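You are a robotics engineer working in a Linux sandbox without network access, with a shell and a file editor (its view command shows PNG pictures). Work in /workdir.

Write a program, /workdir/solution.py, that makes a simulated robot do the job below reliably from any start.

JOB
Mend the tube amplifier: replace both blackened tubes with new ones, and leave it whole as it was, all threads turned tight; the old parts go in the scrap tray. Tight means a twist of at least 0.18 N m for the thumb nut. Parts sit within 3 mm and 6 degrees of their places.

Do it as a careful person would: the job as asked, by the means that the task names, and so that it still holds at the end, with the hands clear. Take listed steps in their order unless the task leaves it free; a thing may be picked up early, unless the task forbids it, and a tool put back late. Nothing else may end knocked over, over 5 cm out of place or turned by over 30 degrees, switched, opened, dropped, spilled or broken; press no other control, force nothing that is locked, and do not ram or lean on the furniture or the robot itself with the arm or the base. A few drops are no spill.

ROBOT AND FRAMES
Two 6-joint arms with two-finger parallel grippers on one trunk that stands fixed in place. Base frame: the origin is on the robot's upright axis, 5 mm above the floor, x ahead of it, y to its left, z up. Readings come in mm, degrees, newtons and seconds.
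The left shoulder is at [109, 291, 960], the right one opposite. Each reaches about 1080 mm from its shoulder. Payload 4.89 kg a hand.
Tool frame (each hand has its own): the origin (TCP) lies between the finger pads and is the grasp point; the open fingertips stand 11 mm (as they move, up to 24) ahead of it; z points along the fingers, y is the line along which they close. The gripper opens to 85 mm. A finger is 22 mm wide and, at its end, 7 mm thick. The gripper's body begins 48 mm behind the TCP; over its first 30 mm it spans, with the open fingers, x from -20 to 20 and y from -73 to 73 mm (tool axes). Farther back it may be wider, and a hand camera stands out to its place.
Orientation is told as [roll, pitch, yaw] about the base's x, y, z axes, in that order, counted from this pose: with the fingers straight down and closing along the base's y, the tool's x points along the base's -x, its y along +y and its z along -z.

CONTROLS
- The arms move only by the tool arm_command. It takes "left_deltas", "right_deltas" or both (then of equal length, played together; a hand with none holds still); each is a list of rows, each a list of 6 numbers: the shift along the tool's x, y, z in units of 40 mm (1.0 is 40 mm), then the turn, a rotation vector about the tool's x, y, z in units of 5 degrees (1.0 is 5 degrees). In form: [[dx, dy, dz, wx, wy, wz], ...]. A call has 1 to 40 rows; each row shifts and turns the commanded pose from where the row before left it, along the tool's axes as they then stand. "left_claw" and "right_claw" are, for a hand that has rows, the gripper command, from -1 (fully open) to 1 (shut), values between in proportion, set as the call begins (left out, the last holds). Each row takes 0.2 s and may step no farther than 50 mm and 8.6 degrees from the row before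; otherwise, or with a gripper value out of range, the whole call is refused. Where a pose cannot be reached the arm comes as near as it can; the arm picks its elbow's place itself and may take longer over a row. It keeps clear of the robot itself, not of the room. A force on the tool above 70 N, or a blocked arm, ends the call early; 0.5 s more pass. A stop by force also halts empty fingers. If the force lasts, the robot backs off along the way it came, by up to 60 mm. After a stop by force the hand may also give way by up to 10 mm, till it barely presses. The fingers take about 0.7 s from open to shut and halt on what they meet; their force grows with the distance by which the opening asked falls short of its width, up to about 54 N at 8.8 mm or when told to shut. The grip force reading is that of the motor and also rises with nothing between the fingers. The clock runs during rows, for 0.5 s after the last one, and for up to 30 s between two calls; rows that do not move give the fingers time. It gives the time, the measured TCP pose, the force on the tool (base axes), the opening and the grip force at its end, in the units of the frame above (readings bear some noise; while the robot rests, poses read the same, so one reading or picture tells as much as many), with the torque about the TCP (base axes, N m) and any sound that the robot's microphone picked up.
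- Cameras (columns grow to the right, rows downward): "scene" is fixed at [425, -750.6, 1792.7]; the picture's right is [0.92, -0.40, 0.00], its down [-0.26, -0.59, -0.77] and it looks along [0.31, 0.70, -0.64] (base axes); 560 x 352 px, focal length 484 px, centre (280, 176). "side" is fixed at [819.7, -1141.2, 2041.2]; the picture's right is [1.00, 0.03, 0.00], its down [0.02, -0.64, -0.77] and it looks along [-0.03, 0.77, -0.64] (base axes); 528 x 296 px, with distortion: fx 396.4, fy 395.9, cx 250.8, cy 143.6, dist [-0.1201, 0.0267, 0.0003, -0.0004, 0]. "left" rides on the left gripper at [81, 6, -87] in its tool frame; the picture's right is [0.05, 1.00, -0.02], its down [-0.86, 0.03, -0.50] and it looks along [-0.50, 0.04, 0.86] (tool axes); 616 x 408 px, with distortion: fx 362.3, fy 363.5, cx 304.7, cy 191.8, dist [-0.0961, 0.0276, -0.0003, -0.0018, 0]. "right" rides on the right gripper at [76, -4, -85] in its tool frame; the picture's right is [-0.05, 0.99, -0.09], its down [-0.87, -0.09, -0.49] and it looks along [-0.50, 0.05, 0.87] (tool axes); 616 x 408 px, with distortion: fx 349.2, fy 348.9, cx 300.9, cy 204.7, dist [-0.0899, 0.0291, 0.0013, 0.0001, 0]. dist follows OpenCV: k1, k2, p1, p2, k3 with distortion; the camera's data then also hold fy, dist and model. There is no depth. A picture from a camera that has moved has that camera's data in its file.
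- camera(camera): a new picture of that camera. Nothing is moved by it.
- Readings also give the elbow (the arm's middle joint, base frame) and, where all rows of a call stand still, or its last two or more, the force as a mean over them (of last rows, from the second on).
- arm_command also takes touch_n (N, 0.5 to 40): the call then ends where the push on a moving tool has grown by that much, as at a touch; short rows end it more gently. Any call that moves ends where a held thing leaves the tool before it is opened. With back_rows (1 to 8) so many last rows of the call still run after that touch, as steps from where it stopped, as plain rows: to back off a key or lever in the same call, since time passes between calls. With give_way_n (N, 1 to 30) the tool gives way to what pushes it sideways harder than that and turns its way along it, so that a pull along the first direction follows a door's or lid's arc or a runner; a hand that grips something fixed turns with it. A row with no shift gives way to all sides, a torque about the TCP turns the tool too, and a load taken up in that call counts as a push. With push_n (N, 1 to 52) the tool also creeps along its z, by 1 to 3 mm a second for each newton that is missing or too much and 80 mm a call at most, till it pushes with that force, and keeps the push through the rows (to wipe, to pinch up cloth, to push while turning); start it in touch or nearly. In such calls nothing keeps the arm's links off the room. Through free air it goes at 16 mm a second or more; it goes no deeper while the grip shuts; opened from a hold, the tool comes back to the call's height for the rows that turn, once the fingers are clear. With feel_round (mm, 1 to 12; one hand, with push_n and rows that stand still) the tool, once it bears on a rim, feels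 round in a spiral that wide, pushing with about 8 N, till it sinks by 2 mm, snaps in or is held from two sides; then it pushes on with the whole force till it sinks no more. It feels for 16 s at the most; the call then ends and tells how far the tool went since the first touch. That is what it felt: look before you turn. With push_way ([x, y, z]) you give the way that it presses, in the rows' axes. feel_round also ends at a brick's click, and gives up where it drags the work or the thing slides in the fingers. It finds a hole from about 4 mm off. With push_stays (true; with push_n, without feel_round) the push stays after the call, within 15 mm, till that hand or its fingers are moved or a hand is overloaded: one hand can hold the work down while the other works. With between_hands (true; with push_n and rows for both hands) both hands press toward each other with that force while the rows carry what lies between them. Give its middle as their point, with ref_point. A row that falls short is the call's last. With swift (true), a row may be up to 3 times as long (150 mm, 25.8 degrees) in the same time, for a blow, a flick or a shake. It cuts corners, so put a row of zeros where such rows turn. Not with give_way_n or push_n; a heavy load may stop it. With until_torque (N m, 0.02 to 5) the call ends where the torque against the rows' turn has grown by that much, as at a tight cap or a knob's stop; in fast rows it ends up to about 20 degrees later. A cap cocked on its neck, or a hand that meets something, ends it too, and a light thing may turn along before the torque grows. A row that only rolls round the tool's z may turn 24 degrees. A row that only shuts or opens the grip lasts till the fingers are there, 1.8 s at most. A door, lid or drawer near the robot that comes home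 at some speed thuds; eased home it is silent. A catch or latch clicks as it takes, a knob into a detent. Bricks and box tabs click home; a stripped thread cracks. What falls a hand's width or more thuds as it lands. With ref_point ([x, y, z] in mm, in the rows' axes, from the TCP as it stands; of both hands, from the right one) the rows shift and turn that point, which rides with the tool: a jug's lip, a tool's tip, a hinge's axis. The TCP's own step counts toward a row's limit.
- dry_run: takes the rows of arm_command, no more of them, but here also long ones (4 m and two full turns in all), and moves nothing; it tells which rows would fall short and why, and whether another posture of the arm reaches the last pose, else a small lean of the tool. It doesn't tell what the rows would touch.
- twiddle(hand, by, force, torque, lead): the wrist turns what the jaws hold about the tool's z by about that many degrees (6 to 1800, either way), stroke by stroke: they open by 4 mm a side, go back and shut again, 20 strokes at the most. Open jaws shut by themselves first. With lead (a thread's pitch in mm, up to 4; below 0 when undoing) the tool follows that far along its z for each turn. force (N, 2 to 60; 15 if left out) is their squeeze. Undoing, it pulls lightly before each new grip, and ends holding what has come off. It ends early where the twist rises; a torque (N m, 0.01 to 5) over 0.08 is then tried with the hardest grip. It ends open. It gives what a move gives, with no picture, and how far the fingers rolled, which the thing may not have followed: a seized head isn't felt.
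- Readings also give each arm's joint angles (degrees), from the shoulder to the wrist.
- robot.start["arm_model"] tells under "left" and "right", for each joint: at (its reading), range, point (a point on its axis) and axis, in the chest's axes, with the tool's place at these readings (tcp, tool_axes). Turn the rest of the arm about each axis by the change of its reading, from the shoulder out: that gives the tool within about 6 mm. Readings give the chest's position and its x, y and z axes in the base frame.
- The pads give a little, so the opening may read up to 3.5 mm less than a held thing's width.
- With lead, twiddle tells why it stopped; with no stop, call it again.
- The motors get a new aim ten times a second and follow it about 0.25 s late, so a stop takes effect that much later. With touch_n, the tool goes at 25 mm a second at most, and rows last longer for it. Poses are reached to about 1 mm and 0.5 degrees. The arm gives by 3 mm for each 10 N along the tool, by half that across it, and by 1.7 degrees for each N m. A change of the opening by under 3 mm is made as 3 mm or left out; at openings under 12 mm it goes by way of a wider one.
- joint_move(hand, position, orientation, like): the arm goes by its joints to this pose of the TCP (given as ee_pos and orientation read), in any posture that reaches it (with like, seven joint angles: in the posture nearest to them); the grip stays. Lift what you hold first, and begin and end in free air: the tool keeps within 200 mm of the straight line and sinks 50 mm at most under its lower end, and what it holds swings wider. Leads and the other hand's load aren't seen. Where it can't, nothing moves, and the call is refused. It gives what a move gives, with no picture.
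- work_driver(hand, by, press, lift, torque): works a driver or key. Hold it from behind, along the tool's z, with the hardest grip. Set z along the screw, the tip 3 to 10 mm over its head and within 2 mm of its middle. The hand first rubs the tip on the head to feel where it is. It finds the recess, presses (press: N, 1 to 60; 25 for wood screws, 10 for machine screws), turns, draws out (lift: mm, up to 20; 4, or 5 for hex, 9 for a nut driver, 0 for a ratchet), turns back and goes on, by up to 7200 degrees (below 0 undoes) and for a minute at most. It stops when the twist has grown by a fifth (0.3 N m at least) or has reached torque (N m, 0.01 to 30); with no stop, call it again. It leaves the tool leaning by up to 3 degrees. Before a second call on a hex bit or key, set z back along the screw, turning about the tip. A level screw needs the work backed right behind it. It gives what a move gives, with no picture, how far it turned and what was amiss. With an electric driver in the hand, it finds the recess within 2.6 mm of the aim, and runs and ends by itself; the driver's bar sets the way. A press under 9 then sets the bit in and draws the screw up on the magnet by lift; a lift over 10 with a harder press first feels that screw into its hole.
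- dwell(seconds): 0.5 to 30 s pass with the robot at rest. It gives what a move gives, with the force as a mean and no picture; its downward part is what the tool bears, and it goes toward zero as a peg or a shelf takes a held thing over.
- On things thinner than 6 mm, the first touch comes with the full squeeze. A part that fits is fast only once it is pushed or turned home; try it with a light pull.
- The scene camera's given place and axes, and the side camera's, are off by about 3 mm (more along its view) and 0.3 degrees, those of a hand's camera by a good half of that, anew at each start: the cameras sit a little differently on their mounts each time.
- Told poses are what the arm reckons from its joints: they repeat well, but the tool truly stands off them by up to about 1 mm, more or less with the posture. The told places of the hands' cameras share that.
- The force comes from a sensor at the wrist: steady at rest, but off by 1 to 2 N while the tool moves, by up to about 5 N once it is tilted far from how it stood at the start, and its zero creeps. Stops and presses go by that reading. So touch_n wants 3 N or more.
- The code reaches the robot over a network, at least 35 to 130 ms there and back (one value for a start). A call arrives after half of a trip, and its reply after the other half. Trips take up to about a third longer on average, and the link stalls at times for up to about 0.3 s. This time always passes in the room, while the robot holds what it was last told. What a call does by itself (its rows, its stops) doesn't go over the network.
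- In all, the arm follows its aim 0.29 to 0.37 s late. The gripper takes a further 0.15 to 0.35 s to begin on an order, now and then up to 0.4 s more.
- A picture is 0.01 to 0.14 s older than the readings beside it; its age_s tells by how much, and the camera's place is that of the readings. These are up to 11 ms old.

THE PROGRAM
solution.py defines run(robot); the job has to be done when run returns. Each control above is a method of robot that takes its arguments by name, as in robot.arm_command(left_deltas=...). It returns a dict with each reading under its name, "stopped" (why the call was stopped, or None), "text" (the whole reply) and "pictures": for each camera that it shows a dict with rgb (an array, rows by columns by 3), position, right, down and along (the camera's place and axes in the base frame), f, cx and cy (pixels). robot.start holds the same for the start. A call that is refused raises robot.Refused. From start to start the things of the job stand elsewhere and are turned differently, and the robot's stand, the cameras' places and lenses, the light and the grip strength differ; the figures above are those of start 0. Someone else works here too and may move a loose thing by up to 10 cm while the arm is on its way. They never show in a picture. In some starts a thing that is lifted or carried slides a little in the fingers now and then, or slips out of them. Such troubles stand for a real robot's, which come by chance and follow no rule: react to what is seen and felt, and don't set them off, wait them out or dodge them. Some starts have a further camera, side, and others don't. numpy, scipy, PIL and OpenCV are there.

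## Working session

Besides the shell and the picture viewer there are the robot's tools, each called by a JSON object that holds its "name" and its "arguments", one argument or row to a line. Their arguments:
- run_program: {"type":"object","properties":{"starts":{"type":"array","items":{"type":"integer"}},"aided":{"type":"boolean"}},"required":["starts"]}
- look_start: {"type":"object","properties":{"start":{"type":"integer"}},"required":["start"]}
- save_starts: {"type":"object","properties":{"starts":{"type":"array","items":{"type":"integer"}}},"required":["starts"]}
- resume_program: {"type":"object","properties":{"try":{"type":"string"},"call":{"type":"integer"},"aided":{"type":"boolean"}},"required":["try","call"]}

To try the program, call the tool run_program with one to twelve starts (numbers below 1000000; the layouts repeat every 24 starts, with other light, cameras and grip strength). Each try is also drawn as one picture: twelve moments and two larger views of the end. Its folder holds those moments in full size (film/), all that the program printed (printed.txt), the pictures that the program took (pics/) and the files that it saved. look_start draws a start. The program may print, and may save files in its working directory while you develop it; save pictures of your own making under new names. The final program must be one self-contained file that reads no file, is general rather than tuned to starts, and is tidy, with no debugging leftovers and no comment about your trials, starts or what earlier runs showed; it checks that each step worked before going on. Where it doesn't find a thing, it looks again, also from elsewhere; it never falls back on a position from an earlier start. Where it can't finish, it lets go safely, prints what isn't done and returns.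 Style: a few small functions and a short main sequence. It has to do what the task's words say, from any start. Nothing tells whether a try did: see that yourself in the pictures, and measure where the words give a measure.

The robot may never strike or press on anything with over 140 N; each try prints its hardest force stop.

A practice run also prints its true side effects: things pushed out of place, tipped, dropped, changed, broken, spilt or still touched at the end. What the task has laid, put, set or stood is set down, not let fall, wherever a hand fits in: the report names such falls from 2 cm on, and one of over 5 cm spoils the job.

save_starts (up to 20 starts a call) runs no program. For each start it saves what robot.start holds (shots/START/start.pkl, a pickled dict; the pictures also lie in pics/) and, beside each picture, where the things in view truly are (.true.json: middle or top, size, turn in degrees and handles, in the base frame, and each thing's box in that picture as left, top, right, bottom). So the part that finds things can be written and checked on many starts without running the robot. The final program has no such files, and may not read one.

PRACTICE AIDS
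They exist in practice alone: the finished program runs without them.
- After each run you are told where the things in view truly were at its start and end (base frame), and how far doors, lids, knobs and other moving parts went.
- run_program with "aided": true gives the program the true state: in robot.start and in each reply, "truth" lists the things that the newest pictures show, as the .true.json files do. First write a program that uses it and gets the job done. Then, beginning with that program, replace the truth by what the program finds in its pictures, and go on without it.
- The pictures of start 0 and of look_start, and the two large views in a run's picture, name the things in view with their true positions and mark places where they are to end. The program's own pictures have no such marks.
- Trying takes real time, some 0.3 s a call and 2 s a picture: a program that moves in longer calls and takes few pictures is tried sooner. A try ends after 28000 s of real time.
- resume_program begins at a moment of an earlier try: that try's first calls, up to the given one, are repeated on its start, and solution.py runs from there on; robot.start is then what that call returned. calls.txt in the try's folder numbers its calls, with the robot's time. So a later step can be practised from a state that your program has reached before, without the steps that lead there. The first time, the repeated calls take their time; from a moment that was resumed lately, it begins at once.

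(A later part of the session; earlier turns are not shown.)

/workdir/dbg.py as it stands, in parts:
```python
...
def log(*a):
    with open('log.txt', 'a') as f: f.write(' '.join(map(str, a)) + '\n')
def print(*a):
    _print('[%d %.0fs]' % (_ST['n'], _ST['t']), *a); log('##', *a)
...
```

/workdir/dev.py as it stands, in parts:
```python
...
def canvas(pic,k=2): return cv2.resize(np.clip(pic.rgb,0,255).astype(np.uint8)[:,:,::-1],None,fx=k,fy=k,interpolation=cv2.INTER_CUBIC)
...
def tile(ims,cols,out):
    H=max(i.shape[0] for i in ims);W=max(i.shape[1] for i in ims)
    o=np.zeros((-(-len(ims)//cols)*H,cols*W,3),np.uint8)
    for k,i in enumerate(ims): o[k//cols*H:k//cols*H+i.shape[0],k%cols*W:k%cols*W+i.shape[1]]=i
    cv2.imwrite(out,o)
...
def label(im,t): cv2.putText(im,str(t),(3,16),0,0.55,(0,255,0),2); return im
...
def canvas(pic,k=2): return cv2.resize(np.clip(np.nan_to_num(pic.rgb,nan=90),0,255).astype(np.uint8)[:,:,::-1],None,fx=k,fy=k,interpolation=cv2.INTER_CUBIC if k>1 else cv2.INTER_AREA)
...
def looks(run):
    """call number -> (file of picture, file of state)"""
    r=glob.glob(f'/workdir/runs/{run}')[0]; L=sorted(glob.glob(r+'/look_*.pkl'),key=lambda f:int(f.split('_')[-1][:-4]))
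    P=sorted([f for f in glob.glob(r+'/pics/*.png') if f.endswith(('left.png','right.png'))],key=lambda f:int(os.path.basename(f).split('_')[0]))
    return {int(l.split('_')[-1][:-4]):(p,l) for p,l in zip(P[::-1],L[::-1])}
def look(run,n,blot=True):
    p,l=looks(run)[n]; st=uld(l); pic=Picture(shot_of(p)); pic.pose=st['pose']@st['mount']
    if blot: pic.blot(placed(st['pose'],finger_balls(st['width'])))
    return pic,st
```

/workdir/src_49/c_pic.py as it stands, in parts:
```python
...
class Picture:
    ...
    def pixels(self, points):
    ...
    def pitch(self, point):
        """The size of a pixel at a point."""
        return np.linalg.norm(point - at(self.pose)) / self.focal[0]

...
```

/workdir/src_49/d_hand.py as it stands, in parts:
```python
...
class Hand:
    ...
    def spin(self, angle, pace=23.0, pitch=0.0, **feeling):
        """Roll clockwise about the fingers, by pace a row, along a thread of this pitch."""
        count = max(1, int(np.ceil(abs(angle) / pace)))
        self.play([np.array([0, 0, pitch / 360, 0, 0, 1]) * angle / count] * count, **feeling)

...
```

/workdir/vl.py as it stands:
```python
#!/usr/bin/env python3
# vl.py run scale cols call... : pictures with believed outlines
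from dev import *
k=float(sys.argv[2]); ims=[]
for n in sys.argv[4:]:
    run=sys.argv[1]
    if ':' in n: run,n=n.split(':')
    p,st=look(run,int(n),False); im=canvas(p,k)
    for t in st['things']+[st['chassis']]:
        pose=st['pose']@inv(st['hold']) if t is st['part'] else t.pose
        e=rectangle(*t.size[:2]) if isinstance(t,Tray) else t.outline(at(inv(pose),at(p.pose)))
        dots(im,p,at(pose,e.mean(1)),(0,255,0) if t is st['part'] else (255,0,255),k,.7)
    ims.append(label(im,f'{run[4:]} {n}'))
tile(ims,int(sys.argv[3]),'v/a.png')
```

{"name": "run_program", "arguments": {
  "starts": [140,142,143,144,145,146,148,149,150,153,154,155],
  "aided": true
}}

```text
start 140: the program ran to its end; ended at 1285 s after 674 calls; force stops 0; side effects: none; picture: runs/049_start140/film.png
truly, at the start (base frame, mm): tube cage middle [849.0, 163.0, 846.0], turned -104.0 degrees; red-based tube middle [925.0, -58.0, 758.0], turned -75.0 degrees; red-based tube middle [826.0, -150.0, 757.0], turned -104.0 degrees; thumb nut middle [863.0, 219.0, 902.0], turned -104.0 degrees; thumb nut middle [835.0, 107.0, 902.0], turned -104.0 degrees; blackened tube middle [855.0, 188.0, 838.0], turned -104.0 degrees; blackened tube middle [843.0, 139.0, 838.0], turned -104.0 degrees; scrap tray top [736.0, 4.0, 751.0], turned 70.0 degrees
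truly, at the end (base frame, mm): tube cage middle [851.0, 164.0, 846.0], turned -104.0 degrees; red-based tube middle [856.0, 188.0, 838.0], turned 135.0 degrees; red-based tube middle [844.0, 139.0, 838.0], turned -95.0 degrees; thumb nut middle [864.0, 219.0, 902.0], turned -141.0 degrees; thumb nut middle [836.0, 107.0, 902.0], turned -128.0 degrees; blackened tube middle [754.0, -1.0, 765.0], turned -48.0 degrees; blackened tube middle [716.0, 11.0, 765.0], turned 172.0 degrees; scrap tray top [737.0, 4.0, 751.0], turned 70.0 degrees; teal band t-shirt middle [699.0, -427.0, 770.0], its own corners (two of the hem, then the upper outer ends) [[620.0, -418.0, 740.0], [693.0, -422.0, 739.0], [730.0, -533.0, 739.0], [659.0, -342.0, 739.0]], the middle of its top edge [777.0, -465.0, 743.0], 20% lying open
[673 1281s] done to step 13

start 142: the program ran to its end; ended at 1457 s after 759 calls; force stops 0; side effects: none; picture: runs/049_start142/film.png
truly, at the start (base frame, mm): tube cage middle [814.0, 100.0, 848.0], turned -84.0 degrees; red-based tube middle [847.0, -33.0, 764.0], turned 73.0 degrees; red-based tube middle [870.0, -132.0, 764.0], turned 149.0 degrees; thumb nut middle [808.0, 158.0, 905.0], turned 79.0 degrees; thumb nut middle [819.0, 43.0, 906.0], turned -18.0 degrees; blackened tube middle [811.0, 125.0, 841.0], turned -84.0 degrees; blackened tube middle [816.0, 75.0, 841.0], turned -84.0 degrees; scrap tray top [719.0, -93.0, 753.0], turned 100.0 degrees; amplifier chassis middle [804.0, 137.0, 829.0], turned -84.0 degrees
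truly, at the end (base frame, mm): tube retainer middle [814.0, 101.0, 889.0], turned -84.0 degrees; tube cage middle [814.0, 100.0, 848.0], turned -84.0 degrees; red-based tube middle [811.0, 126.0, 841.0], turned -163.0 degrees; red-based tube middle [816.0, 75.0, 841.0], turned 68.0 degrees; thumb nut middle [808.0, 158.0, 905.0], turned 27.0 degrees; thumb nut middle [819.0, 43.0, 905.0], turned -20.0 degrees; blackened tube middle [704.0, -67.0, 768.0], turned 87.0 degrees; blackened tube middle [718.0, -118.0, 768.0], turned -61.0 degrees; scrap tray top [712.0, -91.0, 753.0], turned 104.0 degrees
[264 622s] Trying anew, as neither hand can get at the new tube
[271 642s] Trying anew, as neither hand can get at the new tube
[290 700s] Trying anew, as neither hand can get at the new tube
[758 1453s] done to step 13

start 143: the program ran to its end; ended at 1346 s after 749 calls; force stops 0; side effects: none; picture: runs/049_start143/film.png
truly, at the start (base frame, mm): tube cage middle [794.0, 223.0, 840.0], turned -93.0 degrees; red-based tube middle [981.0, 77.0, 746.0], turned -149.0 degrees; red-based tube middle [905.0, -34.0, 746.0], turned -3.0 degrees; thumb nut middle [797.0, 281.0, 898.0], turned -28.0 degrees; thumb nut middle [791.0, 164.0, 897.0], turned -93.0 degrees; blackened tube middle [795.0, 248.0, 833.0], turned -93.0 degrees; blackened tube middle [793.0, 197.0, 833.0], turned -93.0 degrees; scrap tray top [700.0, 49.0, 744.0], turned 175.0 degrees
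truly, at the end (base frame, mm): tube cage middle [744.0, 257.0, 840.0], turned -159.0 degrees; red-based tube middle [719.0, 249.0, 833.0], turned 165.0 degrees; red-based tube middle [767.0, 267.0, 833.0], turned 173.0 degrees; thumb nut middle [798.0, 279.0, 897.0], turned 137.0 degrees; thumb nut middle [688.0, 237.0, 897.0], turned 121.0 degrees; blackened tube middle [725.0, 45.0, 759.0], turned 47.0 degrees; blackened tube middle [675.0, 50.0, 759.0], turned -175.0 degrees; scrap tray top [701.0, 49.0, 744.0], turned 175.0 degrees
[748 1342s] done to step 13

start 144: the program ran to its end; ended at 1400 s after 653 calls; force stops 0; side effects: none; picture: runs/049_start144/film.png
truly, at the start (base frame, mm): tube cage middle [843.0, 258.0, 846.0], turned -73.0 degrees; red-based tube middle [838.0, 67.0, 787.0], turned -53.0 degrees; red-based tube middle [919.0, -27.0, 758.0], turned -84.0 degrees; thumb nut middle [826.0, 316.0, 905.0], turned -73.0 degrees; thumb nut middle [860.0, 200.0, 906.0], turned -165.0 degrees; blackened tube middle [836.0, 283.0, 839.0], turned -73.0 degrees; scrap tray top [743.0, 63.0, 748.0], turned 93.0 degrees; amplifier chassis middle [827.0, 294.0, 826.0], turned -73.0 degrees
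truly, at the end (base frame, mm): tube cage middle [844.0, 257.0, 846.0], turned -73.0 degrees; red-based tube middle [852.0, 233.0, 839.0], turned -134.0 degrees; red-based tube middle [837.0, 283.0, 839.0], turned 111.0 degrees; thumb nut middle [827.0, 315.0, 905.0], turned -30.0 degrees; thumb nut middle [862.0, 200.0, 905.0], turned -48.0 degrees; blackened tube middle [743.0, 84.0, 763.0], turned 83.0 degrees; blackened tube middle [744.0, 34.0, 763.0], turned 40.0 degrees; scrap tray top [744.0, 63.0, 748.0], turned 93.0 degrees
[652 1397s] done to step 13

start 145: the program ran to its end; ended at 1390 s after 757 calls; force stops 0; side effects: none; picture: runs/049_start145/film.png
truly, at the start (base frame, mm): tube cage middle [771.0, 392.0, 846.0], turned -102.0 degrees; red-based tube middle [891.0, 345.0, 761.0], turned -103.0 degrees; red-based tube middle [884.0, 0.0, 753.0], turned -76.0 degrees; thumb nut middle [784.0, 449.0, 905.0], turned -57.0 degrees; thumb nut middle [758.0, 335.0, 905.0], turned -27.0 degrees; blackened tube middle [776.0, 417.0, 839.0], turned -102.0 degrees; blackened tube middle [765.0, 367.0, 839.0], turned -102.0 degrees; scrap tray top [713.0, 212.0, 750.0], turned -103.0 degrees; teal band t-shirt middle [778.0, -209.0, 769.0], its own corners (two of the hem, then the upper outer ends) [[699.0, -217.0, 739.0], [771.0, -206.0, 739.0], [831.0, -306.0, 739.0], [720.0, -135.0, 739.0]], the middle of its top edge [862.0, -229.0, 743.0], 20% lying open; scrap tray middle [713.0, 212.0, 761.0], turned -103.0 degrees
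truly, at the end (base frame, mm): tube retainer middle [770.0, 392.0, 887.0], turned -102.0 degrees; tube cage middle [771.0, 391.0, 846.0], turned -103.0 degrees; red-based tube middle [765.0, 367.0, 839.0], turned -102.0 degrees; red-based tube middle [776.0, 417.0, 839.0], turned 112.0 degrees; thumb nut middle [783.0, 449.0, 903.0], turned -177.0 degrees; thumb nut middle [757.0, 335.0, 903.0], turned -143.0 degrees; blackened tube middle [707.0, 186.0, 765.0], turned 96.0 degrees; blackened tube middle [719.0, 242.0, 765.0], turned 72.0 degrees; scrap tray top [711.0, 212.0, 750.0], turned -103.0 degrees
[756 1387s] done to step 13

start 146: the program ran to its end; ended at 1380 s after 695 calls; force stops 0; side effects: none; picture: runs/049_start146/film.png
truly, at the start (base frame, mm): tube cage middle [855.0, 86.0, 844.0], turned -113.0 degrees; red-based tube middle [1010.0, -98.0, 752.0], turned -1.0 degrees; red-based tube middle [924.0, -143.0, 760.0], turned 82.0 degrees; thumb nut middle [878.0, 139.0, 901.0], turned -162.0 degrees; thumb nut middle [832.0, 33.0, 901.0], turned -112.0 degrees; blackened tube middle [865.0, 109.0, 837.0], turned -113.0 degrees; blackened tube middle [845.0, 63.0, 837.0], turned -113.0 degrees; scrap tray top [767.0, -170.0, 749.0], turned -126.0 degrees; scrap tray middle [767.0, -170.0, 760.0], turned -126.0 degrees
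truly, at the end (base frame, mm): tube retainer middle [856.0, 87.0, 885.0], turned -113.0 degrees; tube cage middle [857.0, 86.0, 844.0], turned -114.0 degrees; red-based tube middle [846.0, 64.0, 837.0], turned 69.0 degrees; red-based tube middle [867.0, 110.0, 837.0], turned 38.0 degrees; thumb nut middle [880.0, 140.0, 901.0], turned 162.0 degrees; thumb nut middle [833.0, 34.0, 901.0], turned -160.0 degrees; blackened tube middle [753.0, -190.0, 764.0], turned -118.0 degrees; blackened tube middle [782.0, -150.0, 764.0], turned -117.0 degrees; scrap tray top [768.0, -169.0, 749.0], turned -127.0 degrees
[694 1376s] done to step 13

start 148: the program ran to its end; ended at 1455 s after 739 calls; force stops 0; side effects: none; picture: runs/049_start148/film.png
truly, at the start (base frame, mm): tube cage middle [870.0, 170.0, 852.0], turned -75.0 degrees; red-based tube middle [943.0, -53.0, 761.0], turned -177.0 degrees; red-based tube middle [927.0, -146.0, 761.0], turned -120.0 degrees; thumb nut middle [855.0, 230.0, 912.0], turned 122.0 degrees; thumb nut middle [886.0, 110.0, 912.0], turned -75.0 degrees; blackened tube middle [863.0, 196.0, 844.0], turned -75.0 degrees; blackened tube middle [877.0, 144.0, 844.0], turned -75.0 degrees; scrap tray top [773.0, -60.0, 749.0], turned -66.0 degrees
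truly, at the end (base frame, mm): tube cage middle [872.0, 170.0, 851.0], turned -75.0 degrees; red-based tube middle [878.0, 144.0, 844.0], turned -38.0 degrees; red-based tube middle [864.0, 196.0, 844.0], turned -98.0 degrees; thumb nut middle [856.0, 230.0, 912.0], turned -151.0 degrees; thumb nut middle [887.0, 110.0, 912.0], turned 8.0 degrees; blackened tube middle [761.0, -32.0, 765.0], turned 117.0 degrees; blackened tube middle [782.0, -80.0, 765.0], turned 101.0 degrees; scrap tray top [773.0, -60.0, 749.0], turned -66.0 degrees
[280 668s] Trying anew, as something is in the way of the new tube
[738 1451s] done to step 13

start 149: the program ran to its end; ended at 1280 s after 685 calls; force stops 0; side effects: none; picture: runs/049_start149/film.png
truly, at the start (base frame, mm): tube cage middle [759.0, 245.0, 854.0], turned -89.0 degrees; red-based tube middle [812.0, 127.0, 766.0], turned -157.0 degrees; red-based tube middle [797.0, -65.0, 757.0], turned -177.0 degrees; thumb nut middle [757.0, 306.0, 916.0], turned -143.0 degrees; thumb nut middle [760.0, 184.0, 915.0], turned -22.0 degrees; blackened tube middle [758.0, 272.0, 847.0], turned -89.0 degrees; blackened tube middle [759.0, 218.0, 847.0], turned -89.0 degrees; scrap tray top [692.0, 67.0, 754.0], turned -94.0 degrees
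truly, at the end (base frame, mm): tube cage middle [762.0, 244.0, 854.0], turned -89.0 degrees; red-based tube middle [762.0, 217.0, 847.0], turned -60.0 degrees; red-based tube middle [760.0, 270.0, 847.0], turned -148.0 degrees; thumb nut middle [760.0, 304.0, 914.0], turned -42.0 degrees; thumb nut middle [762.0, 183.0, 914.0], turned 55.0 degrees; blackened tube middle [696.0, 83.0, 769.0], turned -93.0 degrees; blackened tube middle [692.0, 47.0, 769.0], turned 70.0 degrees; scrap tray top [693.0, 66.0, 754.0], turned -94.0 degrees
[684 1277s] done to step 13

start 150: the program ran to its end; ended at 1332 s after 677 calls; force stops 0; side effects: none; picture: runs/049_start150/film.png
truly, at the start (base frame, mm): tube cage middle [706.0, 427.0, 851.0], turned -79.0 degrees; red-based tube middle [864.0, 294.0, 762.0], turned -4.0 degrees; red-based tube middle [830.0, 121.0, 760.0], turned -125.0 degrees; thumb nut middle [695.0, 486.0, 910.0], turned 131.0 degrees; thumb nut middle [717.0, 368.0, 911.0], turned 47.0 degrees; blackened tube middle [701.0, 452.0, 844.0], turned -79.0 degrees; blackened tube middle [711.0, 401.0, 844.0], turned -79.0 degrees; scrap tray top [674.0, 207.0, 753.0], turned 52.0 degrees
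truly, at the end (base frame, mm): tube cage middle [707.0, 427.0, 851.0], turned -80.0 degrees; red-based tube middle [712.0, 401.0, 844.0], turned -70.0 degrees; red-based tube middle [703.0, 452.0, 844.0], turned 78.0 degrees; thumb nut middle [696.0, 485.0, 910.0], turned -6.0 degrees; thumb nut middle [719.0, 368.0, 910.0], turned -7.0 degrees; blackened tube middle [664.0, 188.0, 768.0], turned -128.0 degrees; blackened tube middle [690.0, 223.0, 768.0], turned -118.0 degrees; scrap tray top [676.0, 207.0, 753.0], turned 52.0 degrees; amplifier chassis middle [695.0, 463.0, 832.0], turned -79.0 degrees
[676 1330s] done to step 13

start 153: the program ran to its end; ended at 1423 s after 763 calls; force stops 0; side effects: none; picture: runs/049_start153/film.png
truly, at the start (base frame, mm): tube cage middle [768.0, 252.0, 845.0], turned -88.0 degrees; red-based tube middle [888.0, 48.0, 756.0], turned 21.0 degrees; red-based tube middle [804.0, -37.0, 755.0], turned -159.0 degrees; thumb nut middle [766.0, 312.0, 905.0], turned -110.0 degrees; thumb nut middle [771.0, 191.0, 904.0], turned -88.0 degrees; blackened tube middle [767.0, 278.0, 837.0], turned -88.0 degrees; blackened tube middle [769.0, 225.0, 837.0], turned -88.0 degrees; scrap tray top [711.0, 26.0, 745.0], turned 161.0 degrees
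truly, at the end (base frame, mm): tube cage middle [768.0, 251.0, 845.0], turned -89.0 degrees; red-based tube middle [769.0, 225.0, 837.0], turned -88.0 degrees; red-based tube middle [767.0, 278.0, 837.0], turned 80.0 degrees; thumb nut middle [766.0, 312.0, 904.0], turned -74.0 degrees; thumb nut middle [770.0, 191.0, 904.0], turned -111.0 degrees; blackened tube middle [737.0, 16.0, 760.0], turned 165.0 degrees; blackened tube middle [696.0, 29.0, 760.0], turned -28.0 degrees; scrap tray top [711.0, 26.0, 745.0], turned 161.0 degrees
[762 1420s] done to step 13

start 154: the program ran to its end; ended at 1301 s after 622 calls; force stops 0; side effects: none; picture: runs/049_start154/film.png
truly, at the start (base frame, mm): tube cage middle [908.0, 263.0, 858.0], turned -103.0 degrees; red-based tube middle [946.0, 69.0, 770.0], turned 60.0 degrees; red-based tube middle [782.0, -127.0, 761.0], turned -124.0 degrees; thumb nut middle [922.0, 321.0, 918.0], turned -43.0 degrees; thumb nut middle [894.0, 204.0, 917.0], turned 2.0 degrees; blackened tube middle [914.0, 288.0, 850.0], turned -103.0 degrees; blackened tube middle [902.0, 237.0, 850.0], turned -103.0 degrees; scrap tray top [762.0, 88.0, 759.0], turned 167.0 degrees
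truly, at the end (base frame, mm): tube cage middle [907.0, 263.0, 858.0], turned -105.0 degrees; red-based tube middle [913.0, 288.0, 850.0], turned -144.0 degrees; red-based tube middle [901.0, 237.0, 850.0], turned -169.0 degrees; thumb nut middle [922.0, 321.0, 917.0], turned -150.0 degrees; thumb nut middle [893.0, 204.0, 917.0], turned 129.0 degrees; blackened tube middle [796.0, 79.0, 774.0], turned 176.0 degrees; blackened tube middle [736.0, 92.0, 774.0], turned 176.0 degrees; scrap tray top [762.0, 88.0, 759.0], turned 167.0 degrees; teal band t-shirt middle [712.0, -318.0, 777.0], its own corners (two of the hem, then the upper outer ends) [[634.0, -303.0, 747.0], [706.0, -312.0, 747.0], [735.0, -425.0, 747.0], [677.0, -230.0, 747.0]], the middle of its top edge [787.0, -360.0, 751.0], 20% lying open
[621 1297s] done to step 13

start 155: the program ran to its end; ended at 1203 s after 660 calls; force stops 0; side effects: none; picture: runs/049_start155/film.png
truly, at the start (base frame, mm): tube cage middle [873.0, 80.0, 846.0], turned -94.0 degrees; red-based tube middle [838.0, -93.0, 789.0], turned -13.0 degrees; red-based tube middle [842.0, -215.0, 754.0], turned 174.0 degrees; thumb nut middle [877.0, 138.0, 903.0], turned 77.0 degrees; thumb nut middle [870.0, 23.0, 903.0], turned 143.0 degrees; blackened tube middle [875.0, 105.0, 839.0], turned -94.0 degrees; blackened tube middle [872.0, 55.0, 839.0], turned -94.0 degrees; scrap tray top [751.0, -98.0, 752.0], turned 80.0 degrees
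truly, at the end (base frame, mm): tube cage middle [874.0, 82.0, 846.0], turned -94.0 degrees; red-based tube middle [837.0, -44.0, 762.0], turned 2.0 degrees; red-based tube middle [875.0, 106.0, 839.0], turned -174.0 degrees; thumb nut middle [877.0, 138.0, 902.0], turned -79.0 degrees; thumb nut middle [869.0, 24.0, 902.0], turned -27.0 degrees; blackened tube middle [774.0, -102.0, 766.0], turned -9.0 degrees; blackened tube middle [872.0, 56.0, 839.0], turned -85.0 degrees; scrap tray top [751.0, -97.0, 752.0], turned 80.0 degrees
[659 1199s] done to step 13
```

```bash
cd /workdir; grep -n "spot new\|STEP\|plan new" runs/049_start155/log.txt | cut -c1-190 | head -60
```

```text
23:    spot new tube 0.70 [ 841.2 -235.6  756.6] y-84.3 z[-0.09  1.    0.02] cpu0.9
24:    spot new tube 0.61 [839.  -94.6 758. ] y-176.7 z[1.   0.05 0.06] cpu0.8
30:    spot new tube 0.76 [ 842.9 -235.7  753.9] y-84.6 z[-0.08  1.    0.02] cpu2.1
34:    spot new tube 0.69 [ 841.9 -234.1  755.6] y-87.5 z[-0.05  1.    0.04] cpu2.1
38:    spot new tube 0.90 [ 843.7 -236.3  756.6] y92.7 z[-0.06  1.   -0.02] cpu2.1
42:    spot new tube 0.46 [884.6 -63.  758.3] y-174.0 z[-1.   -0.07 -0.02] cpu2.1
46:    spot new tube 0.77 [837.7 -94.1 767.3] y-0.0 z[-0.01 -0.01  1.  ] cpu2.0
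50:    spot new tube 0.87 [839.6 -93.7 770.1] y-0.0 z[-0.01 -0.    1.  ] cpu1.9
52:==== STEP 0 park thumb nut call 28 t 75.5
104:==== STEP 1 park thumb nut call 71 t 168.7
155:==== STEP 2 park cage call 113 t 254.6
179:==== STEP 3 park retainer bar call 130 t 289.6
203:==== STEP 4 unplug blackened tube call 147 t 319.5
236:==== STEP 5 scrap blackened tube call 175 t 386.6
272:==== STEP 6 unplug blackened tube call 200 t 441.6
305:==== STEP 7 scrap blackened tube call 228 t 515.0
350:==== STEP 8 mount new tube call 258 t 579.6
359:    plan new tube -6.2 right slant 65 take [-14.9  24.  -78.4] put [65.  -1.6 -0.8] at [875.9 105.5 815.5] y-153.8 z[0. 0. 1.] cpu0.5
364:    plan new tube -6.4 right slant 65 take [-15.   23.7 -78.2] put [65.  -1.6 -0.8] at [875.9 105.5 815.5] y-153.8 z[0. 0. 1.] cpu0.4
394:==== STEP 9 mount new tube call 292 t 649.4
403:    plan new tube -1.7 left slant 30 take [29.4  9.3 15.2] put [  1.8 -29.9 -86.3] at [872.6  55.8 815.9] y86.2 z[0. 0. 1.] cpu0.3
410:    spot new tube 0.91 [ 730.4 -115.2  763.3] y-96.7 z[0.13 0.99 0.04] cpu1.8
412:    plan new tube -5.6 right slant 55 take [-26.1  22.6 -56.2] put [ 17.5 -53.  -68.4] at [872.6  55.8 815.9] y-93.8 z[0. 0. 1.] cpu0.6
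416:    plan new tube -5.3 right slant 55 take [-19.2  26.4 -52. ] put [ 17.9 -52.9 -68. ] at [872.6  55.8 815.9] y-93.8 z[0. 0. 1.] cpu0.7
446:==== STEP 10 mount retainer bar call 330 t 734.1
480:==== STEP 11 mount cage call 354 t 779.0
515:==== STEP 12 mount thumb nut call 379 t 822.7
701:==== STEP 13 mount thumb nut call 555 t 1045.5
```

```bash
cd /workdir && cat tw.py; python3 tw.py 049 | cut -c1-700; grep "measure_chassis \[" runs/049_start143/log.txt
```

```text
import re,sys,glob
for f in sorted(glob.glob(f'/workdir/runs/{sys.argv[1]}*/log.txt')):
    o=[];cur=None
    for l in open(f):
        if 'STEP' in l and 'mount thumb' in l: cur=[]; o.append(cur)
        if 'tighten/spin' in l and 'regrip' not in l: cur[-1].append(float(re.search(r' T \[.*?, .*?, (.*?)\]',l)[1]))
        elif 'fasten/spin' in l: cur.append([])
    print(f.split('/')[-2],' || '.join(f"{len(c)} strokes, max {[max(s) for s in c[:-1] if s]} last{len(c[-1])} {c[-1][-7:]}" for c in o if c).replace('0.','.').replace(',',''))
049_start140 8 strokes max [.06 .05 .32] last11 [.28 .42 .35 .26 .47 .57 .58] || 6 strokes max [.11] last26 [.34 .34 .38 .26 .48 .48 .47]
049_start142 8 strokes max [.17 .04 .46] last3 [.42 .47 .48] || 8 strokes max [.04 .04 .24] last4 [.28 .37 .47 .51]
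049_start143 8 strokes max [.03 .07 .3 .39] last3 [1.13 1.03 .89] || 8 strokes max [.03 .03 .31 .44] last3 [.52 .59 .5]
049_start144 8 strokes max [.17] last9 [.03 -.16 .23 .33 .38 .44 .43] || 7 strokes max [.05] last18 [.34 .47 .42 .34 .43 .57 .53]
049_start145 10 strokes max [.15 .17 .08 .09] last25 [.35 .43 .4 .33 .41 .45 .48] || 9 strokes max [.15 .11] last24 [.32 .39 .31 .32 .38 .47 .51]
049_start146 7 strokes max [.05 .46] last3 [1.21 1.26 1.2] || 7 strokes max [.1 .08 .48] last3 [1.28 1.22 .42]
049_start148 6 strokes max [.05 .04] last5 [.01 .33 .38 .45 .5] || 8 strokes max [.11 .03 .13] last24 [.27 .31 .35 .34 .38 .37 .4]
049_start149 8 strokes max [.3 .05 .04] last17 [.29 .16 .4 .2 .4 .36 .44] || 7 strokes max [.08] last23 [.37 .37 .34 .35 .39 .43 .5]
049_start150 8 strokes max [.18] last14 [.1 .21 .17 .26 .4 .45 .45] || 9 strokes max [.1 .3 .13] last5 [.26 .35 .43 .37 .49]
049_start153 8 strokes max [.06 .12] last25 [.28 .43 .36 .33 .4 .36 .47] || 10 strokes max [.27 .43 .39 .27] last18 [.28 .35 .35 .33 .45 .51 .53]
049_start154 6 strokes max [] last30 [.17 .19 .19 .32 .44 .5 .51] || 8 strokes max [.24 .52] last9 [.15 .32 .23 .32 .52 .44 .6]
049_start155 6 strokes max [.05 .05 .45] last24 [.27 .34 .42 .35 .46 .44 .38] || 6 strokes max [.05] last16 [.26 .27 .27 .3 .38 .41 .43]
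    measure_chassis [793.5 222.1 790.1] y-3.2 z[0. 0. 1.] cpu1.7
    measure_chassis [793.6 222.5 790.2] y-3.1 z[0. 0. 1.] cpu1.7
    measure_chassis [793.6 222.5 790.3] y-3.1 z[0. 0. 1.] cpu1.6
    measure_chassis [794.  222.6 790.2] y-3.2 z[0. 0. 1.] cpu1.6
    measure_chassis [794.  222.7 790.3] y-3.2 z[0. 0. 1.] cpu1.5
    measure_chassis [794.3 222.7 790.2] y-3.1 z[0. 0. 1.] cpu1.7
    measure_chassis [793.9 222.9 790.5] y-3.3 z[0. 0. 1.] cpu1.7
    measure_chassis [793.8 222.7 790.2] y-3.3 z[0. 0. 1.] cpu1.6
    measure_chassis [793.7 222.7 790.2] y-3.4 z[0. 0. 1.] cpu1.7
    measure_chassis [792.2 222.3 789.7] y-4.5 z[0. 0. 1.] cpu1.6
```

```bash
cd /workdir && awk '/STEP 13/{f=1} f' runs/049_start143/log.txt | grep -E "fasten/spin|tighten/spin" | grep -v regrip | sed -E 's/work\/|mount\/|put\/|fasten\/tighten\///g; s/the torque against/tq/' | awk '/fasten\/spin/{print; c=0; next} {c++; match($0,/T \[[^]]*\]/); s=substr($0,RSTART,RLENGTH); split(s,a,","); printf "%s",a[3]}' | cut -c1-520; grep -n "fasten/spin" runs/049_start146/log.txt | tail -4 | cut -c1-400
```

```text
579 1142.3 fasten/spin l 14  {'until_torque': 0.1} -> [798.  280.2 919.2] [   0.    -0.1 -160.8] F [-2.5  1.8  2.4] T [0.24, 0.09, 0.02] w 24.8 g 36.8  
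583 1152.2 fasten/spin l 14  {'until_torque': 0.1} -> [797.7 280.1 917.9] [   0.1    0.  -160.2] F [-1.5  1.   2.5] T [0.1, 0.06, 0.01] w 24.0 g 28.0  
587 1162.5 fasten/spin l 14  {'until_torque': 0.1} -> [798.3 280.3 916.3] [   0.     0.1 -160.5] F [-1.2  0.9  0. ] T [0.02, -0.14, 0.02] w 23.6 g 22.2  
591 1172.5 fasten/spin l 14  {'until_torque': 0.1} -> [797.4 280.  914.9] [  -0.1    0.  -143.2] F [-1.4  0.6 -0.4] T [-0.04, -0.14, -0.02] w 23.6 g 19.0 stopped in row 14 (left hand): the torque grew by the amount asked; the commanded pose is now the measured one 
 0.02] 0.02] 0.01] 0.02] 0.0] 0.0] 0.01] 0.01] 0.02] 0.03] 0.02] 0.02] 0.02] 0.02] 0.02] 0.02] 0.02] 0.0] 0.01] 0.02] 0.0] 0.01] 0.0] 0.01] 0.01] 0.01] 0.01] 0.03] 0.02] 0.02]628 1212.8 fasten/spin l 14  {'until_torque': 0.1} -> [797.6 279.5 915.1] [ -0.1  -0.1 117.8] F [-0.7  0.3  0.1] T [-0.01, -0.11, 0.03] w 25.2 g 36.7 stopped in row 4 (left hand): the torque grew by the amount asked; the commanded pose is now the measured one 
 0.01] 0.0] -0.01] 0.02] 0.01] 0.02] 0.01] 0.01] 0.01] 0.01] 0.01] 0.02] 0.01] 0.02] 0.03] 0.02] 0.02] 0.01] 0.03] 0.03] 0.02] 0.02] 0.02] 0.01] 0.01] 0.03] 0.02] 0.0] 0.01] 0.03]665 1252.1 fasten/spin l 14  {'until_torque': 0.1} -> [797.5 279.7 914.8] [ -0.1   0.  137.5] F [-0.7 -0.4  0. ] T [0.05, -0.04, 0.01] w 24.8 g 21.1 stopped in row 3 (left hand): the torque grew by the amount asked; the commanded pose is now the measured one 
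 0.14] 0.14] 0.24] 0.2] 0.29] 0.26] 0.25] 0.02] 0.08] 0.05] 0.05] 0.1] 0.09] 0.1] 0.11] 0.05] 0.05] 0.17] 0.0] 0.13] 0.17] 0.16] 0.21] 0.13] 0.09] 0.2] 0.22] 0.28] 0.22] 0.31]702 1291.7 fasten/spin l 40  {'until_torque': 0.1} -> [797.3 279.4 914.6] [ -0.1  -0.1 158.8] F [-2.  -0.3 -0.2] T [0.06, -0.14, -0.25] w 23.6 g 26.9 stopped in row 2 (left hand): the torque grew by the amount asked; the commanded pose is now the measured one 
 0.29] 0.14] 0.34] 0.2] 0.37] 0.36] 0.0] -0.06] 0.0] 0.18] -0.05] 0.41] -0.02] -0.03] 0.42] 0.1] 0.27] 0.01] 0.38] 0.37] 0.2] 0.09] 0.15] 0.3] 0.39] 0.35] 0.34] 0.04] 0.44] 0.37]739 1330.8 fasten/spin l 40  {'until_torque': 0.1} -> [797.2 279.2 914.6] [ -0.2  -0.1 158.9] F [-0.9  0.2  0.3] T [0.0, -0.08, -0.24] w 24.8 g 34.8 stopped in row 2 (left hand): the torque grew by the amount asked; the commanded pose is now the measured one 
 0.52] 0.59] 0.5]
734:574 1236.9 mount/put/fasten/spin l 14  {'until_torque': 0.1} -> [880.  140.  918.1] [   0.7    0.1 -138.5] F [0.3 0.3 0.1] T [-0.05, 0.04, -0.03] w 23.0 g 17.5 stopped in row 14 (left hand): the torque grew by the amount asked; the commanded pose is now the measured one 
771:611 1280.5 mount/put/fasten/spin l 14  {'until_torque': 0.1} -> [879.9 139.1 918. ] [  0.1   0.9 117.4] F [ 0.3 -0.7 -0.6] T [-0.02, 0.05, -0.02] w 23.8 g 17.0 stopped in row 3 (left hand): the torque grew by the amount asked; the commanded pose is now the measured one 
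808:648 1322.3 mount/put/fasten/spin l 14  {'until_torque': 0.1} -> [879.6 139.5 918. ] [  0.2   0.8 138.6] F [0.3 0.1 0.2] T [0.09, 0.01, -0.02] w 25.0 g 18.2 stopped in row 3 (left hand): the torque grew by the amount asked; the commanded pose is now the measured one 
845:685 1364.1 mount/put/fasten/spin l 40  {'until_torque': 0.1} -> [879.1 140.  918.1] [  0.4   0.6 146.4] F [-0.7  0.7  0.1] T [0.01, 0.06, -0.43] w 23.0 g 18.2 stopped in row 3 (left hand): the torque grew by the amount asked; the commanded pose is now the measured one 
```

```bash
cd /workdir && sed -n '403,416p' runs/049_start155/log.txt | cut -c1-150; python3 vl.py 049_start155 0.8 2 $(sed -n '359,416p' runs/049_start155/log.txt | grep " camera " | grep -v measure | awk '{print $1}' | tail -5 | sed 2d)
```

```text
    plan new tube -1.7 left slant 30 take [29.4  9.3 15.2] put [  1.8 -29.9 -86.3] at [872.6  55.8 815.9] y86.2 z[0. 0. 1.] cpu0.3
298 667.1 mount/approach/travel/travel l 11 W35.7  -> [813.4 -89.3 892.5] [  0.2 -30.6 -10.4] F [1.7 1.1 0.9] T [-0.09, 0.24, -0.06] w 36.1 g 0.0  
299 mount/approach/sight/look camera left
    refit new tube 0.28 [834.2 -89.6 770. ] y6.0 z[-0.03 -0.01  1.  ] cpu0.1
300 672.6 view/travel/rest/travel l 23   -> [ 468.9  398.9 1150. ] [-0.2  0.1 -0.2] F [ 0.4 -0.4 -0.2] T [0.04, 0.06, 0.01] w 36.1 g 0.0  
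301 676.7 locate/view/travel/travel r 17 W85.0  -> [803.8 -90.  961.9] [ 0.2  0.2 -3.9] F [-0.6 -0.4 -0.6] T [0.05, -0.08, 0.01] w 85.1 g 0.0  
302 approach/locate/view/look camera right
    spot new tube 0.91 [ 730.4 -115.2  763.3] y-96.7 z[0.13 0.99 0.04] cpu1.8
    refit new tube 0.24 [839.7 -88.5 770.6] y-2.0 z[-0.01 -0.    1.  ] cpu0.1
    plan new tube -5.6 right slant 55 take [-26.1  22.6 -56.2] put [ 17.5 -53.  -68.4] at [872.6  55.8 815.9] y-93.8 z[0. 0. 1.] cpu0.6
303 682.7 mount/approach/travel/travel r 14 W35.7  -> [747.1 -49.1 850.4] [11.7 32.  89.3] F [-1.  -1.7 -0.2] T [0.2, -0.08, 0.08] w 35.7 g 0.1  
304 mount/approach/sight/look camera right
    refit new tube 0.78 [ 730.7 -115.   764.4] y-96.9 z[0.14 0.99 0.05] cpu0.1
    plan new tube -5.3 right slant 55 take [-19.2  26.4 -52. ] put [ 17.9 -52.9 -68. ] at [872.6  55.8 815.9] y-93.8 z[0. 0. 1.] cpu0.7
```

View /workdir/v/a.png

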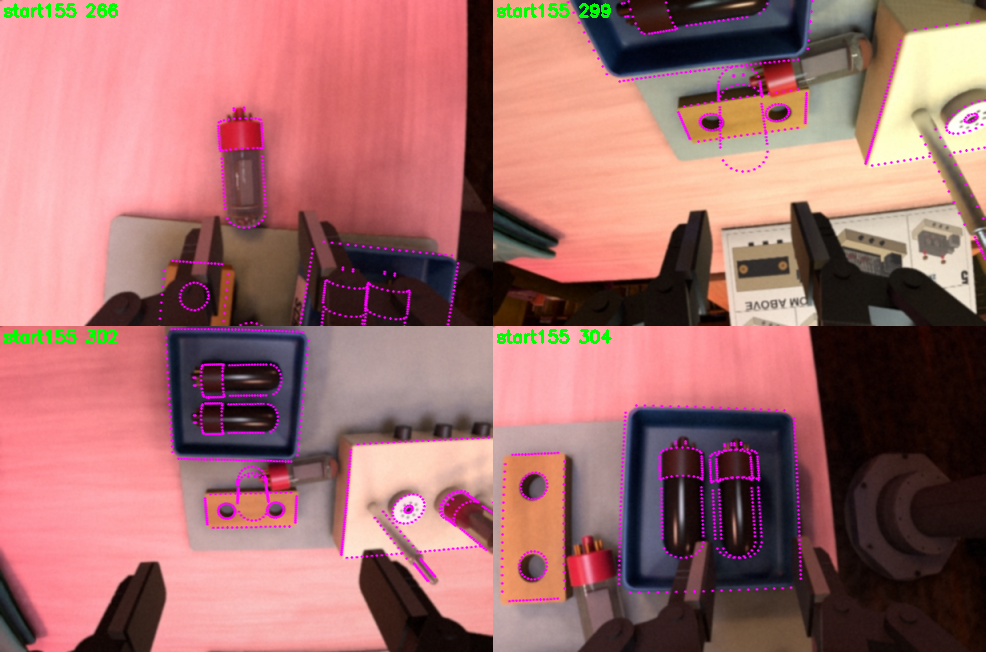

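```bash
cd /workdir && python3 - <<'EOF'
import pickle,re
t=pickle.load(open('runs/049_start155/truth.pkl','rb'))
last=None
for n,v in t.items():
    v=v if isinstance(v,list) else sum(v.values(),[]) if v else []
    r=[o for o in v if 'red' in str(o.get('name',o))]
    for o in r:
        c=[x for k,x in o.items() if k in('centre','middle')][0]
        if c[1]>-150 and c[2]<800:
            c=[round(x) for x in c]
            if c!=last: print(n,c,end='; ')
            last=c; ln=n
    if n>300:break
print()
def rows(run,a,b):
    for l in open(f'runs/{run}/log.txt'):
        m=re.match(r'(\d+) .*tighten/spin.*-> \[(.*?)\] \[(.*?)\] F \[(.*?)\] T \[(.*?)\] w (\S+) g (\S+)',l)
        if m and a<=int(m[1])<=b and int(m[1])%3==0: print(m[1],' '.join(m[2].split()),'|',' '.join(m[4].split()),'|',m[5].replace(',',''),'|',m[6],m[7])
rows('049_start143',668,750)
EOF
```

```text
3 [838, -93, 789]; 107 [839, -93, 789]; 275 [837, -44, 762]; 
669 797.5 279.5 915. | 0.8 0.8 0. | 0.13 0.2 0.14 | 23.6 87.6
672 797.1 279.4 914.9 | -2.5 -0.4 -0.4 | -0.61 -0.53 0.2 | 23.6 87.3
675 797. 279.6 914.9 | -2.5 -3.6 -0.1 | -0.28 0.0 0.25 | 23.6 88.3
678 796.7 280. 914.8 | -2.2 0.5 0.7 | -0.03 -0.16 0.05 | 23.6 87.5
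681 796.7 280. 914.7 | -3.6 1.9 0.1 | 0.1 -0.11 0.09 | 23.6 87.4
684 796.8 280. 914.7 | -1.3 -1.8 0.3 | 0.41 -0.04 0.05 | 23.6 87.6
687 797.2 279.7 914.7 | -2. -4.6 0.9 | 0.74 -0.22 0.0 | 23.6 88.1
690 797.1 279.7 914.6 | 1.2 -1.7 0.1 | -0.46 0.12 0.16 | 23.6 87.3
693 797.1 279.7 914.6 | -2.3 -3.6 1. | 0.39 0.03 0.09 | 23.6 87.7
696 797.2 279.6 914.6 | -1.5 2. 0.8 | -0.02 -0.37 0.28 | 23.6 87.6
708 797. 279.2 914.5 | -3.9 3.2 2.4 | -0.38 -0.04 0.34 | 24.8 87.8
711 797.3 279.6 914.4 | -2.3 3.7 1.3 | -0.84 -0.15 0.36 | 24.8 88.1
714 797.9 279.6 914.4 | 0.4 -1.9 1.8 | 1.03 -0.08 0.0 | 24.8 87.5
717 797.2 279.3 914.4 | 0.7 2.6 1.7 | -1.15 0.12 0.41 | 24.8 88.3
720 797.2 278.3 914.4 | -2.9 0. 4.5 | -0.84 0.05 0.42 | 24.8 87.6
723 796.7 278.9 914.4 | -2.2 -6.3 0.6 | -0.18 -0.15 0.01 | 24.8 87.3
726 797.5 279.3 914.4 | -3.4 -4.6 0.3 | -0.65 -0.06 0.2 | 24.4 87.0
729 797.2 278.7 914.3 | 1.1 1.5 0.3 | -0.3 0.13 0.3 | 24.4 87.2
732 797.6 278.6 914.5 | -6.2 -5.5 1.5 | 0.68 -0.1 0.34 | 24.4 87.7
735 797.4 279.9 914.5 | -5. -1.9 0.1 | 0.61 -0.79 0.37 | 24.4 87.3
744 797.4 278.6 914.5 | -0.8 -1.6 2. | -0.01 -0.32 0.59 | 25.2 87.9
```

```bash
cd /workdir && cat > t56.py <<'EOF'
import re,glob,numpy as np,sys
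rows=[]
for f in sorted(sum([glob.glob(f'/workdir/runs/{r}_*/log.txt') for r in sys.argv[1:]],[])):
    cur=None;S=[]
    for l in open(f):
        if 'STEP' in l and 'mount thumb' in l: cur=[];S.append(cur)
        m=re.match(r'(\d+) .*tighten/spin.*-> \[(.*?)\] \[(.*?)\] F \[(.*?)\] T \[(.*?)\] w (\S+) g (\S+)',l)
        if m and 'regrip' not in l: cur.append([*map(float,m[5].split(',')),float(m[6]),float(m[7]),float(m[4].split()[2])])
    for k,c in enumerate(S):
        if not c: continue
        c=np.array(c); i=np.argmax(np.convolve(c[:,2],np.ones(3)/3,'same')>0.2); d=c[i:]
        rows.append((np.median(d[:,4]),np.hypot(d[:,0].std(),d[:,1].std()),len(d)*4,d[-3:,2].mean(),k,f.split('/')[-2]))
A=np.array([r[:5] for r in rows])
for lo,hi in ((0,45),(45,55),(55,65),(65,75),(75,99)):
    a=A[(A[:,0]>=lo)&(A[:,0]<hi)]
    if len(a): print(lo,hi,len(a),'chatter',np.percentile(a[:,1],[10,50,90]).round(2),'deg after .2',np.percentile(a[:,2],[10,50,75,90,100]),'end',np.percentile(a[:,3],[0,50,100]).round(2))
print([(r[5],r[4],int(r[0]),r[2],round(float(r[1]),2)) for r in rows if r[2]>110])
EOF
python3 t56.py 027 028 029 032 037 049; sed -n '364,380p' runs/049_start155/log.txt | cut -c1-200
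```

```text
0 45 39 chatter [0.09 0.17 0.28] deg after .2 [ 20.   48.   84.  137.6 452. ] end [0.39 0.41 0.64]
45 55 19 chatter [0.14 0.22 0.32] deg after .2 [ 20.   52.   84.  143.2 276. ] end [0.38 0.41 0.86]
55 65 6 chatter [0.14 0.51 0.77] deg after .2 [24. 50. 55. 56. 56.] end [0.41 0.47 0.52]
65 75 18 chatter [0.18 0.36 0.56] deg after .2 [ 16.   52.   99.  113.2 116. ] end [0.4  0.45 1.22]
75 99 32 chatter [0.2  0.47 0.71] deg after .2 [ 20.  66. 108. 138. 264.] end [0.38 0.48 1.02]
[('027_start35', 0, 30, 164, 0.17), ('027_start42', 0, 46, 128, 0.23), ('028_start49', 1, 95, 160, 0.6), ('028_start50', 0, 79, 120, 0.28), ('028_start54', 0, 45, 204, 0.25), ('029_start58', 0, 39, 244, 0.16), ('029_start64', 0, 70, 112, 0.38), ('029_start66', 1, 38, 132, 0.19), ('032_start109', 0, 75, 264, 0.33), ('037_start121', 0, 76, 116, 0.49), ('037_start125', 0, 73, 116, 0.11), ('037_start133', 1, 54, 276, 0.34), ('049_start143', 1, 87, 240, 0.6), ('049_start146', 0, 71, 116, 0.58), ('049_start146', 1, 71, 112, 0.54), ('049_start150', 1, 44, 160, 0.1), ('049_start153', 1, 36, 452, 0.18), ('049_start154', 1, 86, 140, 0.54), ('049_start155', 0, 45, 112, 0.23)]
    plan new tube -6.4 right slant 65 take [-15.   23.7 -78.2] put [65.  -1.6 -0.8] at [875.9 105.5 815.5] y-153.8 z[0. 0. 1.] cpu0.4
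267 604.1 take/grasp/travel/travel r 3 W35.7  -> [ 843.8 -188.6  804.9] [10.8 25.4 97.7] F [-0.8 -1.4 -0.2] T [0.17, -0.06, 0.06] w 35.3 g 0.1  
268 607.5 mount/take/grasp/lower r 25  {'touch_n': 4} -> [ 843.8 -188.3  768.5] [10.7 26.  97.6] F [-0.8 -1.4 -0.4] T [0.15, -0.05, 0.05] w 35.3 g 0.1 stopped in row 14 (right hand): the force on the 
269 608.5 take/grasp/settle/move r 2   -> [ 842.8 -188.8  770.6] [11.4 25.5 98. ] F [-0.6 -1.5 -0.7] T [0.15, -0.03, 0.05] w 35.3 g 0.0  
270 609.5 take/grasp/settle/move r 2   -> [ 843.9 -188.7  770.6] [11.4 25.5 98. ] F [-0.9 -2.  -0.4] T [0.22, -0.07, 0.05] w 35.3 g 0.1  
271 610.6 take/grasp/settle/move r 2   -> [ 843.8 -188.6  770.8] [10.8 25.9 97.7] F [-0.8 -1.6 -0.4] T [0.18, -0.07, 0.05] w 35.3 g 0.0  
272 612.9 take/grasp/grip/grip r 1 W20.7  -> [ 843.8 -188.6  770.8] [10.8 25.9 97.7] F [-0.7 -1.5 -0.3] T [0.18, -0.07, 0.04] w 27.4 g 27.2  
273 614.5 mount/take/rise/move r 5   -> [ 843.6 -188.8  810.3] [10.8 25.9 97.7] F [-1.  -1.4 -1.2] T [0.14, -0.08, 0.08] w 27.4 g 27.0  
    take part in tool [34.1  0.  36.2] y0.0 z[-0.9  -0.   -0.43] cpu0.0
274 619.5 mount/put/travel/travel r 21   -> [860.4  97.5 957.4] [ -0.4 -64.6  26.5] F [ 3.4  3.4 -0.2] T [-0.2, 0.22, -0.21] w 27.4 g 26.8  
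275 mount/put/check_hold/look camera right
    check_hold True 0.72 part in tool [33.6  0.3 37.6] y-0.1 z[-0.89 -0.01 -0.45] cpu1.3
276 621.8 work/mount/put/move r 2   -> [859.2  97.5 957.5] [ -0.7 -63.   26.3] F [ 3.   3.2 -0.3] T [-0.2, 0.18, -0.2] w 27.4 g 26.9  
277 626.5 put/fasten/enter/lower r 20  {'touch_n': 4} -> [860.1  97.1 879.5] [ -1.  -63.4  27.1] F [3.3 3.  0. ] T [-0.22, 0.25, -0.17] w 27.4 g 26.9  
278 627.5 fasten/enter/settle/move r 2   -> [859.9  97.9 879.3] [ -0.6 -62.9  26.8] F [3.3 3.  0.2] T [-0.22, 0.26, -0.18] w 27.4 g 27.5  
279 628.5 fasten/enter/settle/move r 2   -> [859.1  97.  880.4] [ -2.  -63.2  28. ] F [ 2.7  3.1 -0.3] T [-0.18, 0.15, -0.22] w 27.4 g 27.6  
280 629.6 fasten/enter/settle/move r 2   -> [858.9  98.1 879.1] [ -1.  -63.4  27.1] F [3.4 2.9 0. ] T [-0.19, 0.23, -0.14] w 27.4 g 27.0  
```

```bash
cd /workdir && python3 - <<'EOF'
from dev import *
ims=[]
for n in sorted(looks('049_start155')):
    if not 140<n<280: continue
    p,st=look('049_start155',n,False); c=np.array([838,-80,780.]); u=p.pixels(c)
    if -20<u[0]<630 and -20<u[1]<430:
        k=200/(160/p.pitch(c)); ims.append(label(cv2.getRectSubPix(canvas(p,k),(200,200),tuple(map(float,u*k))),f"{n}{st['side'][0]}"))
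tile(ims,6,'v/a.png')
EOF
```

```text
(no output)
```

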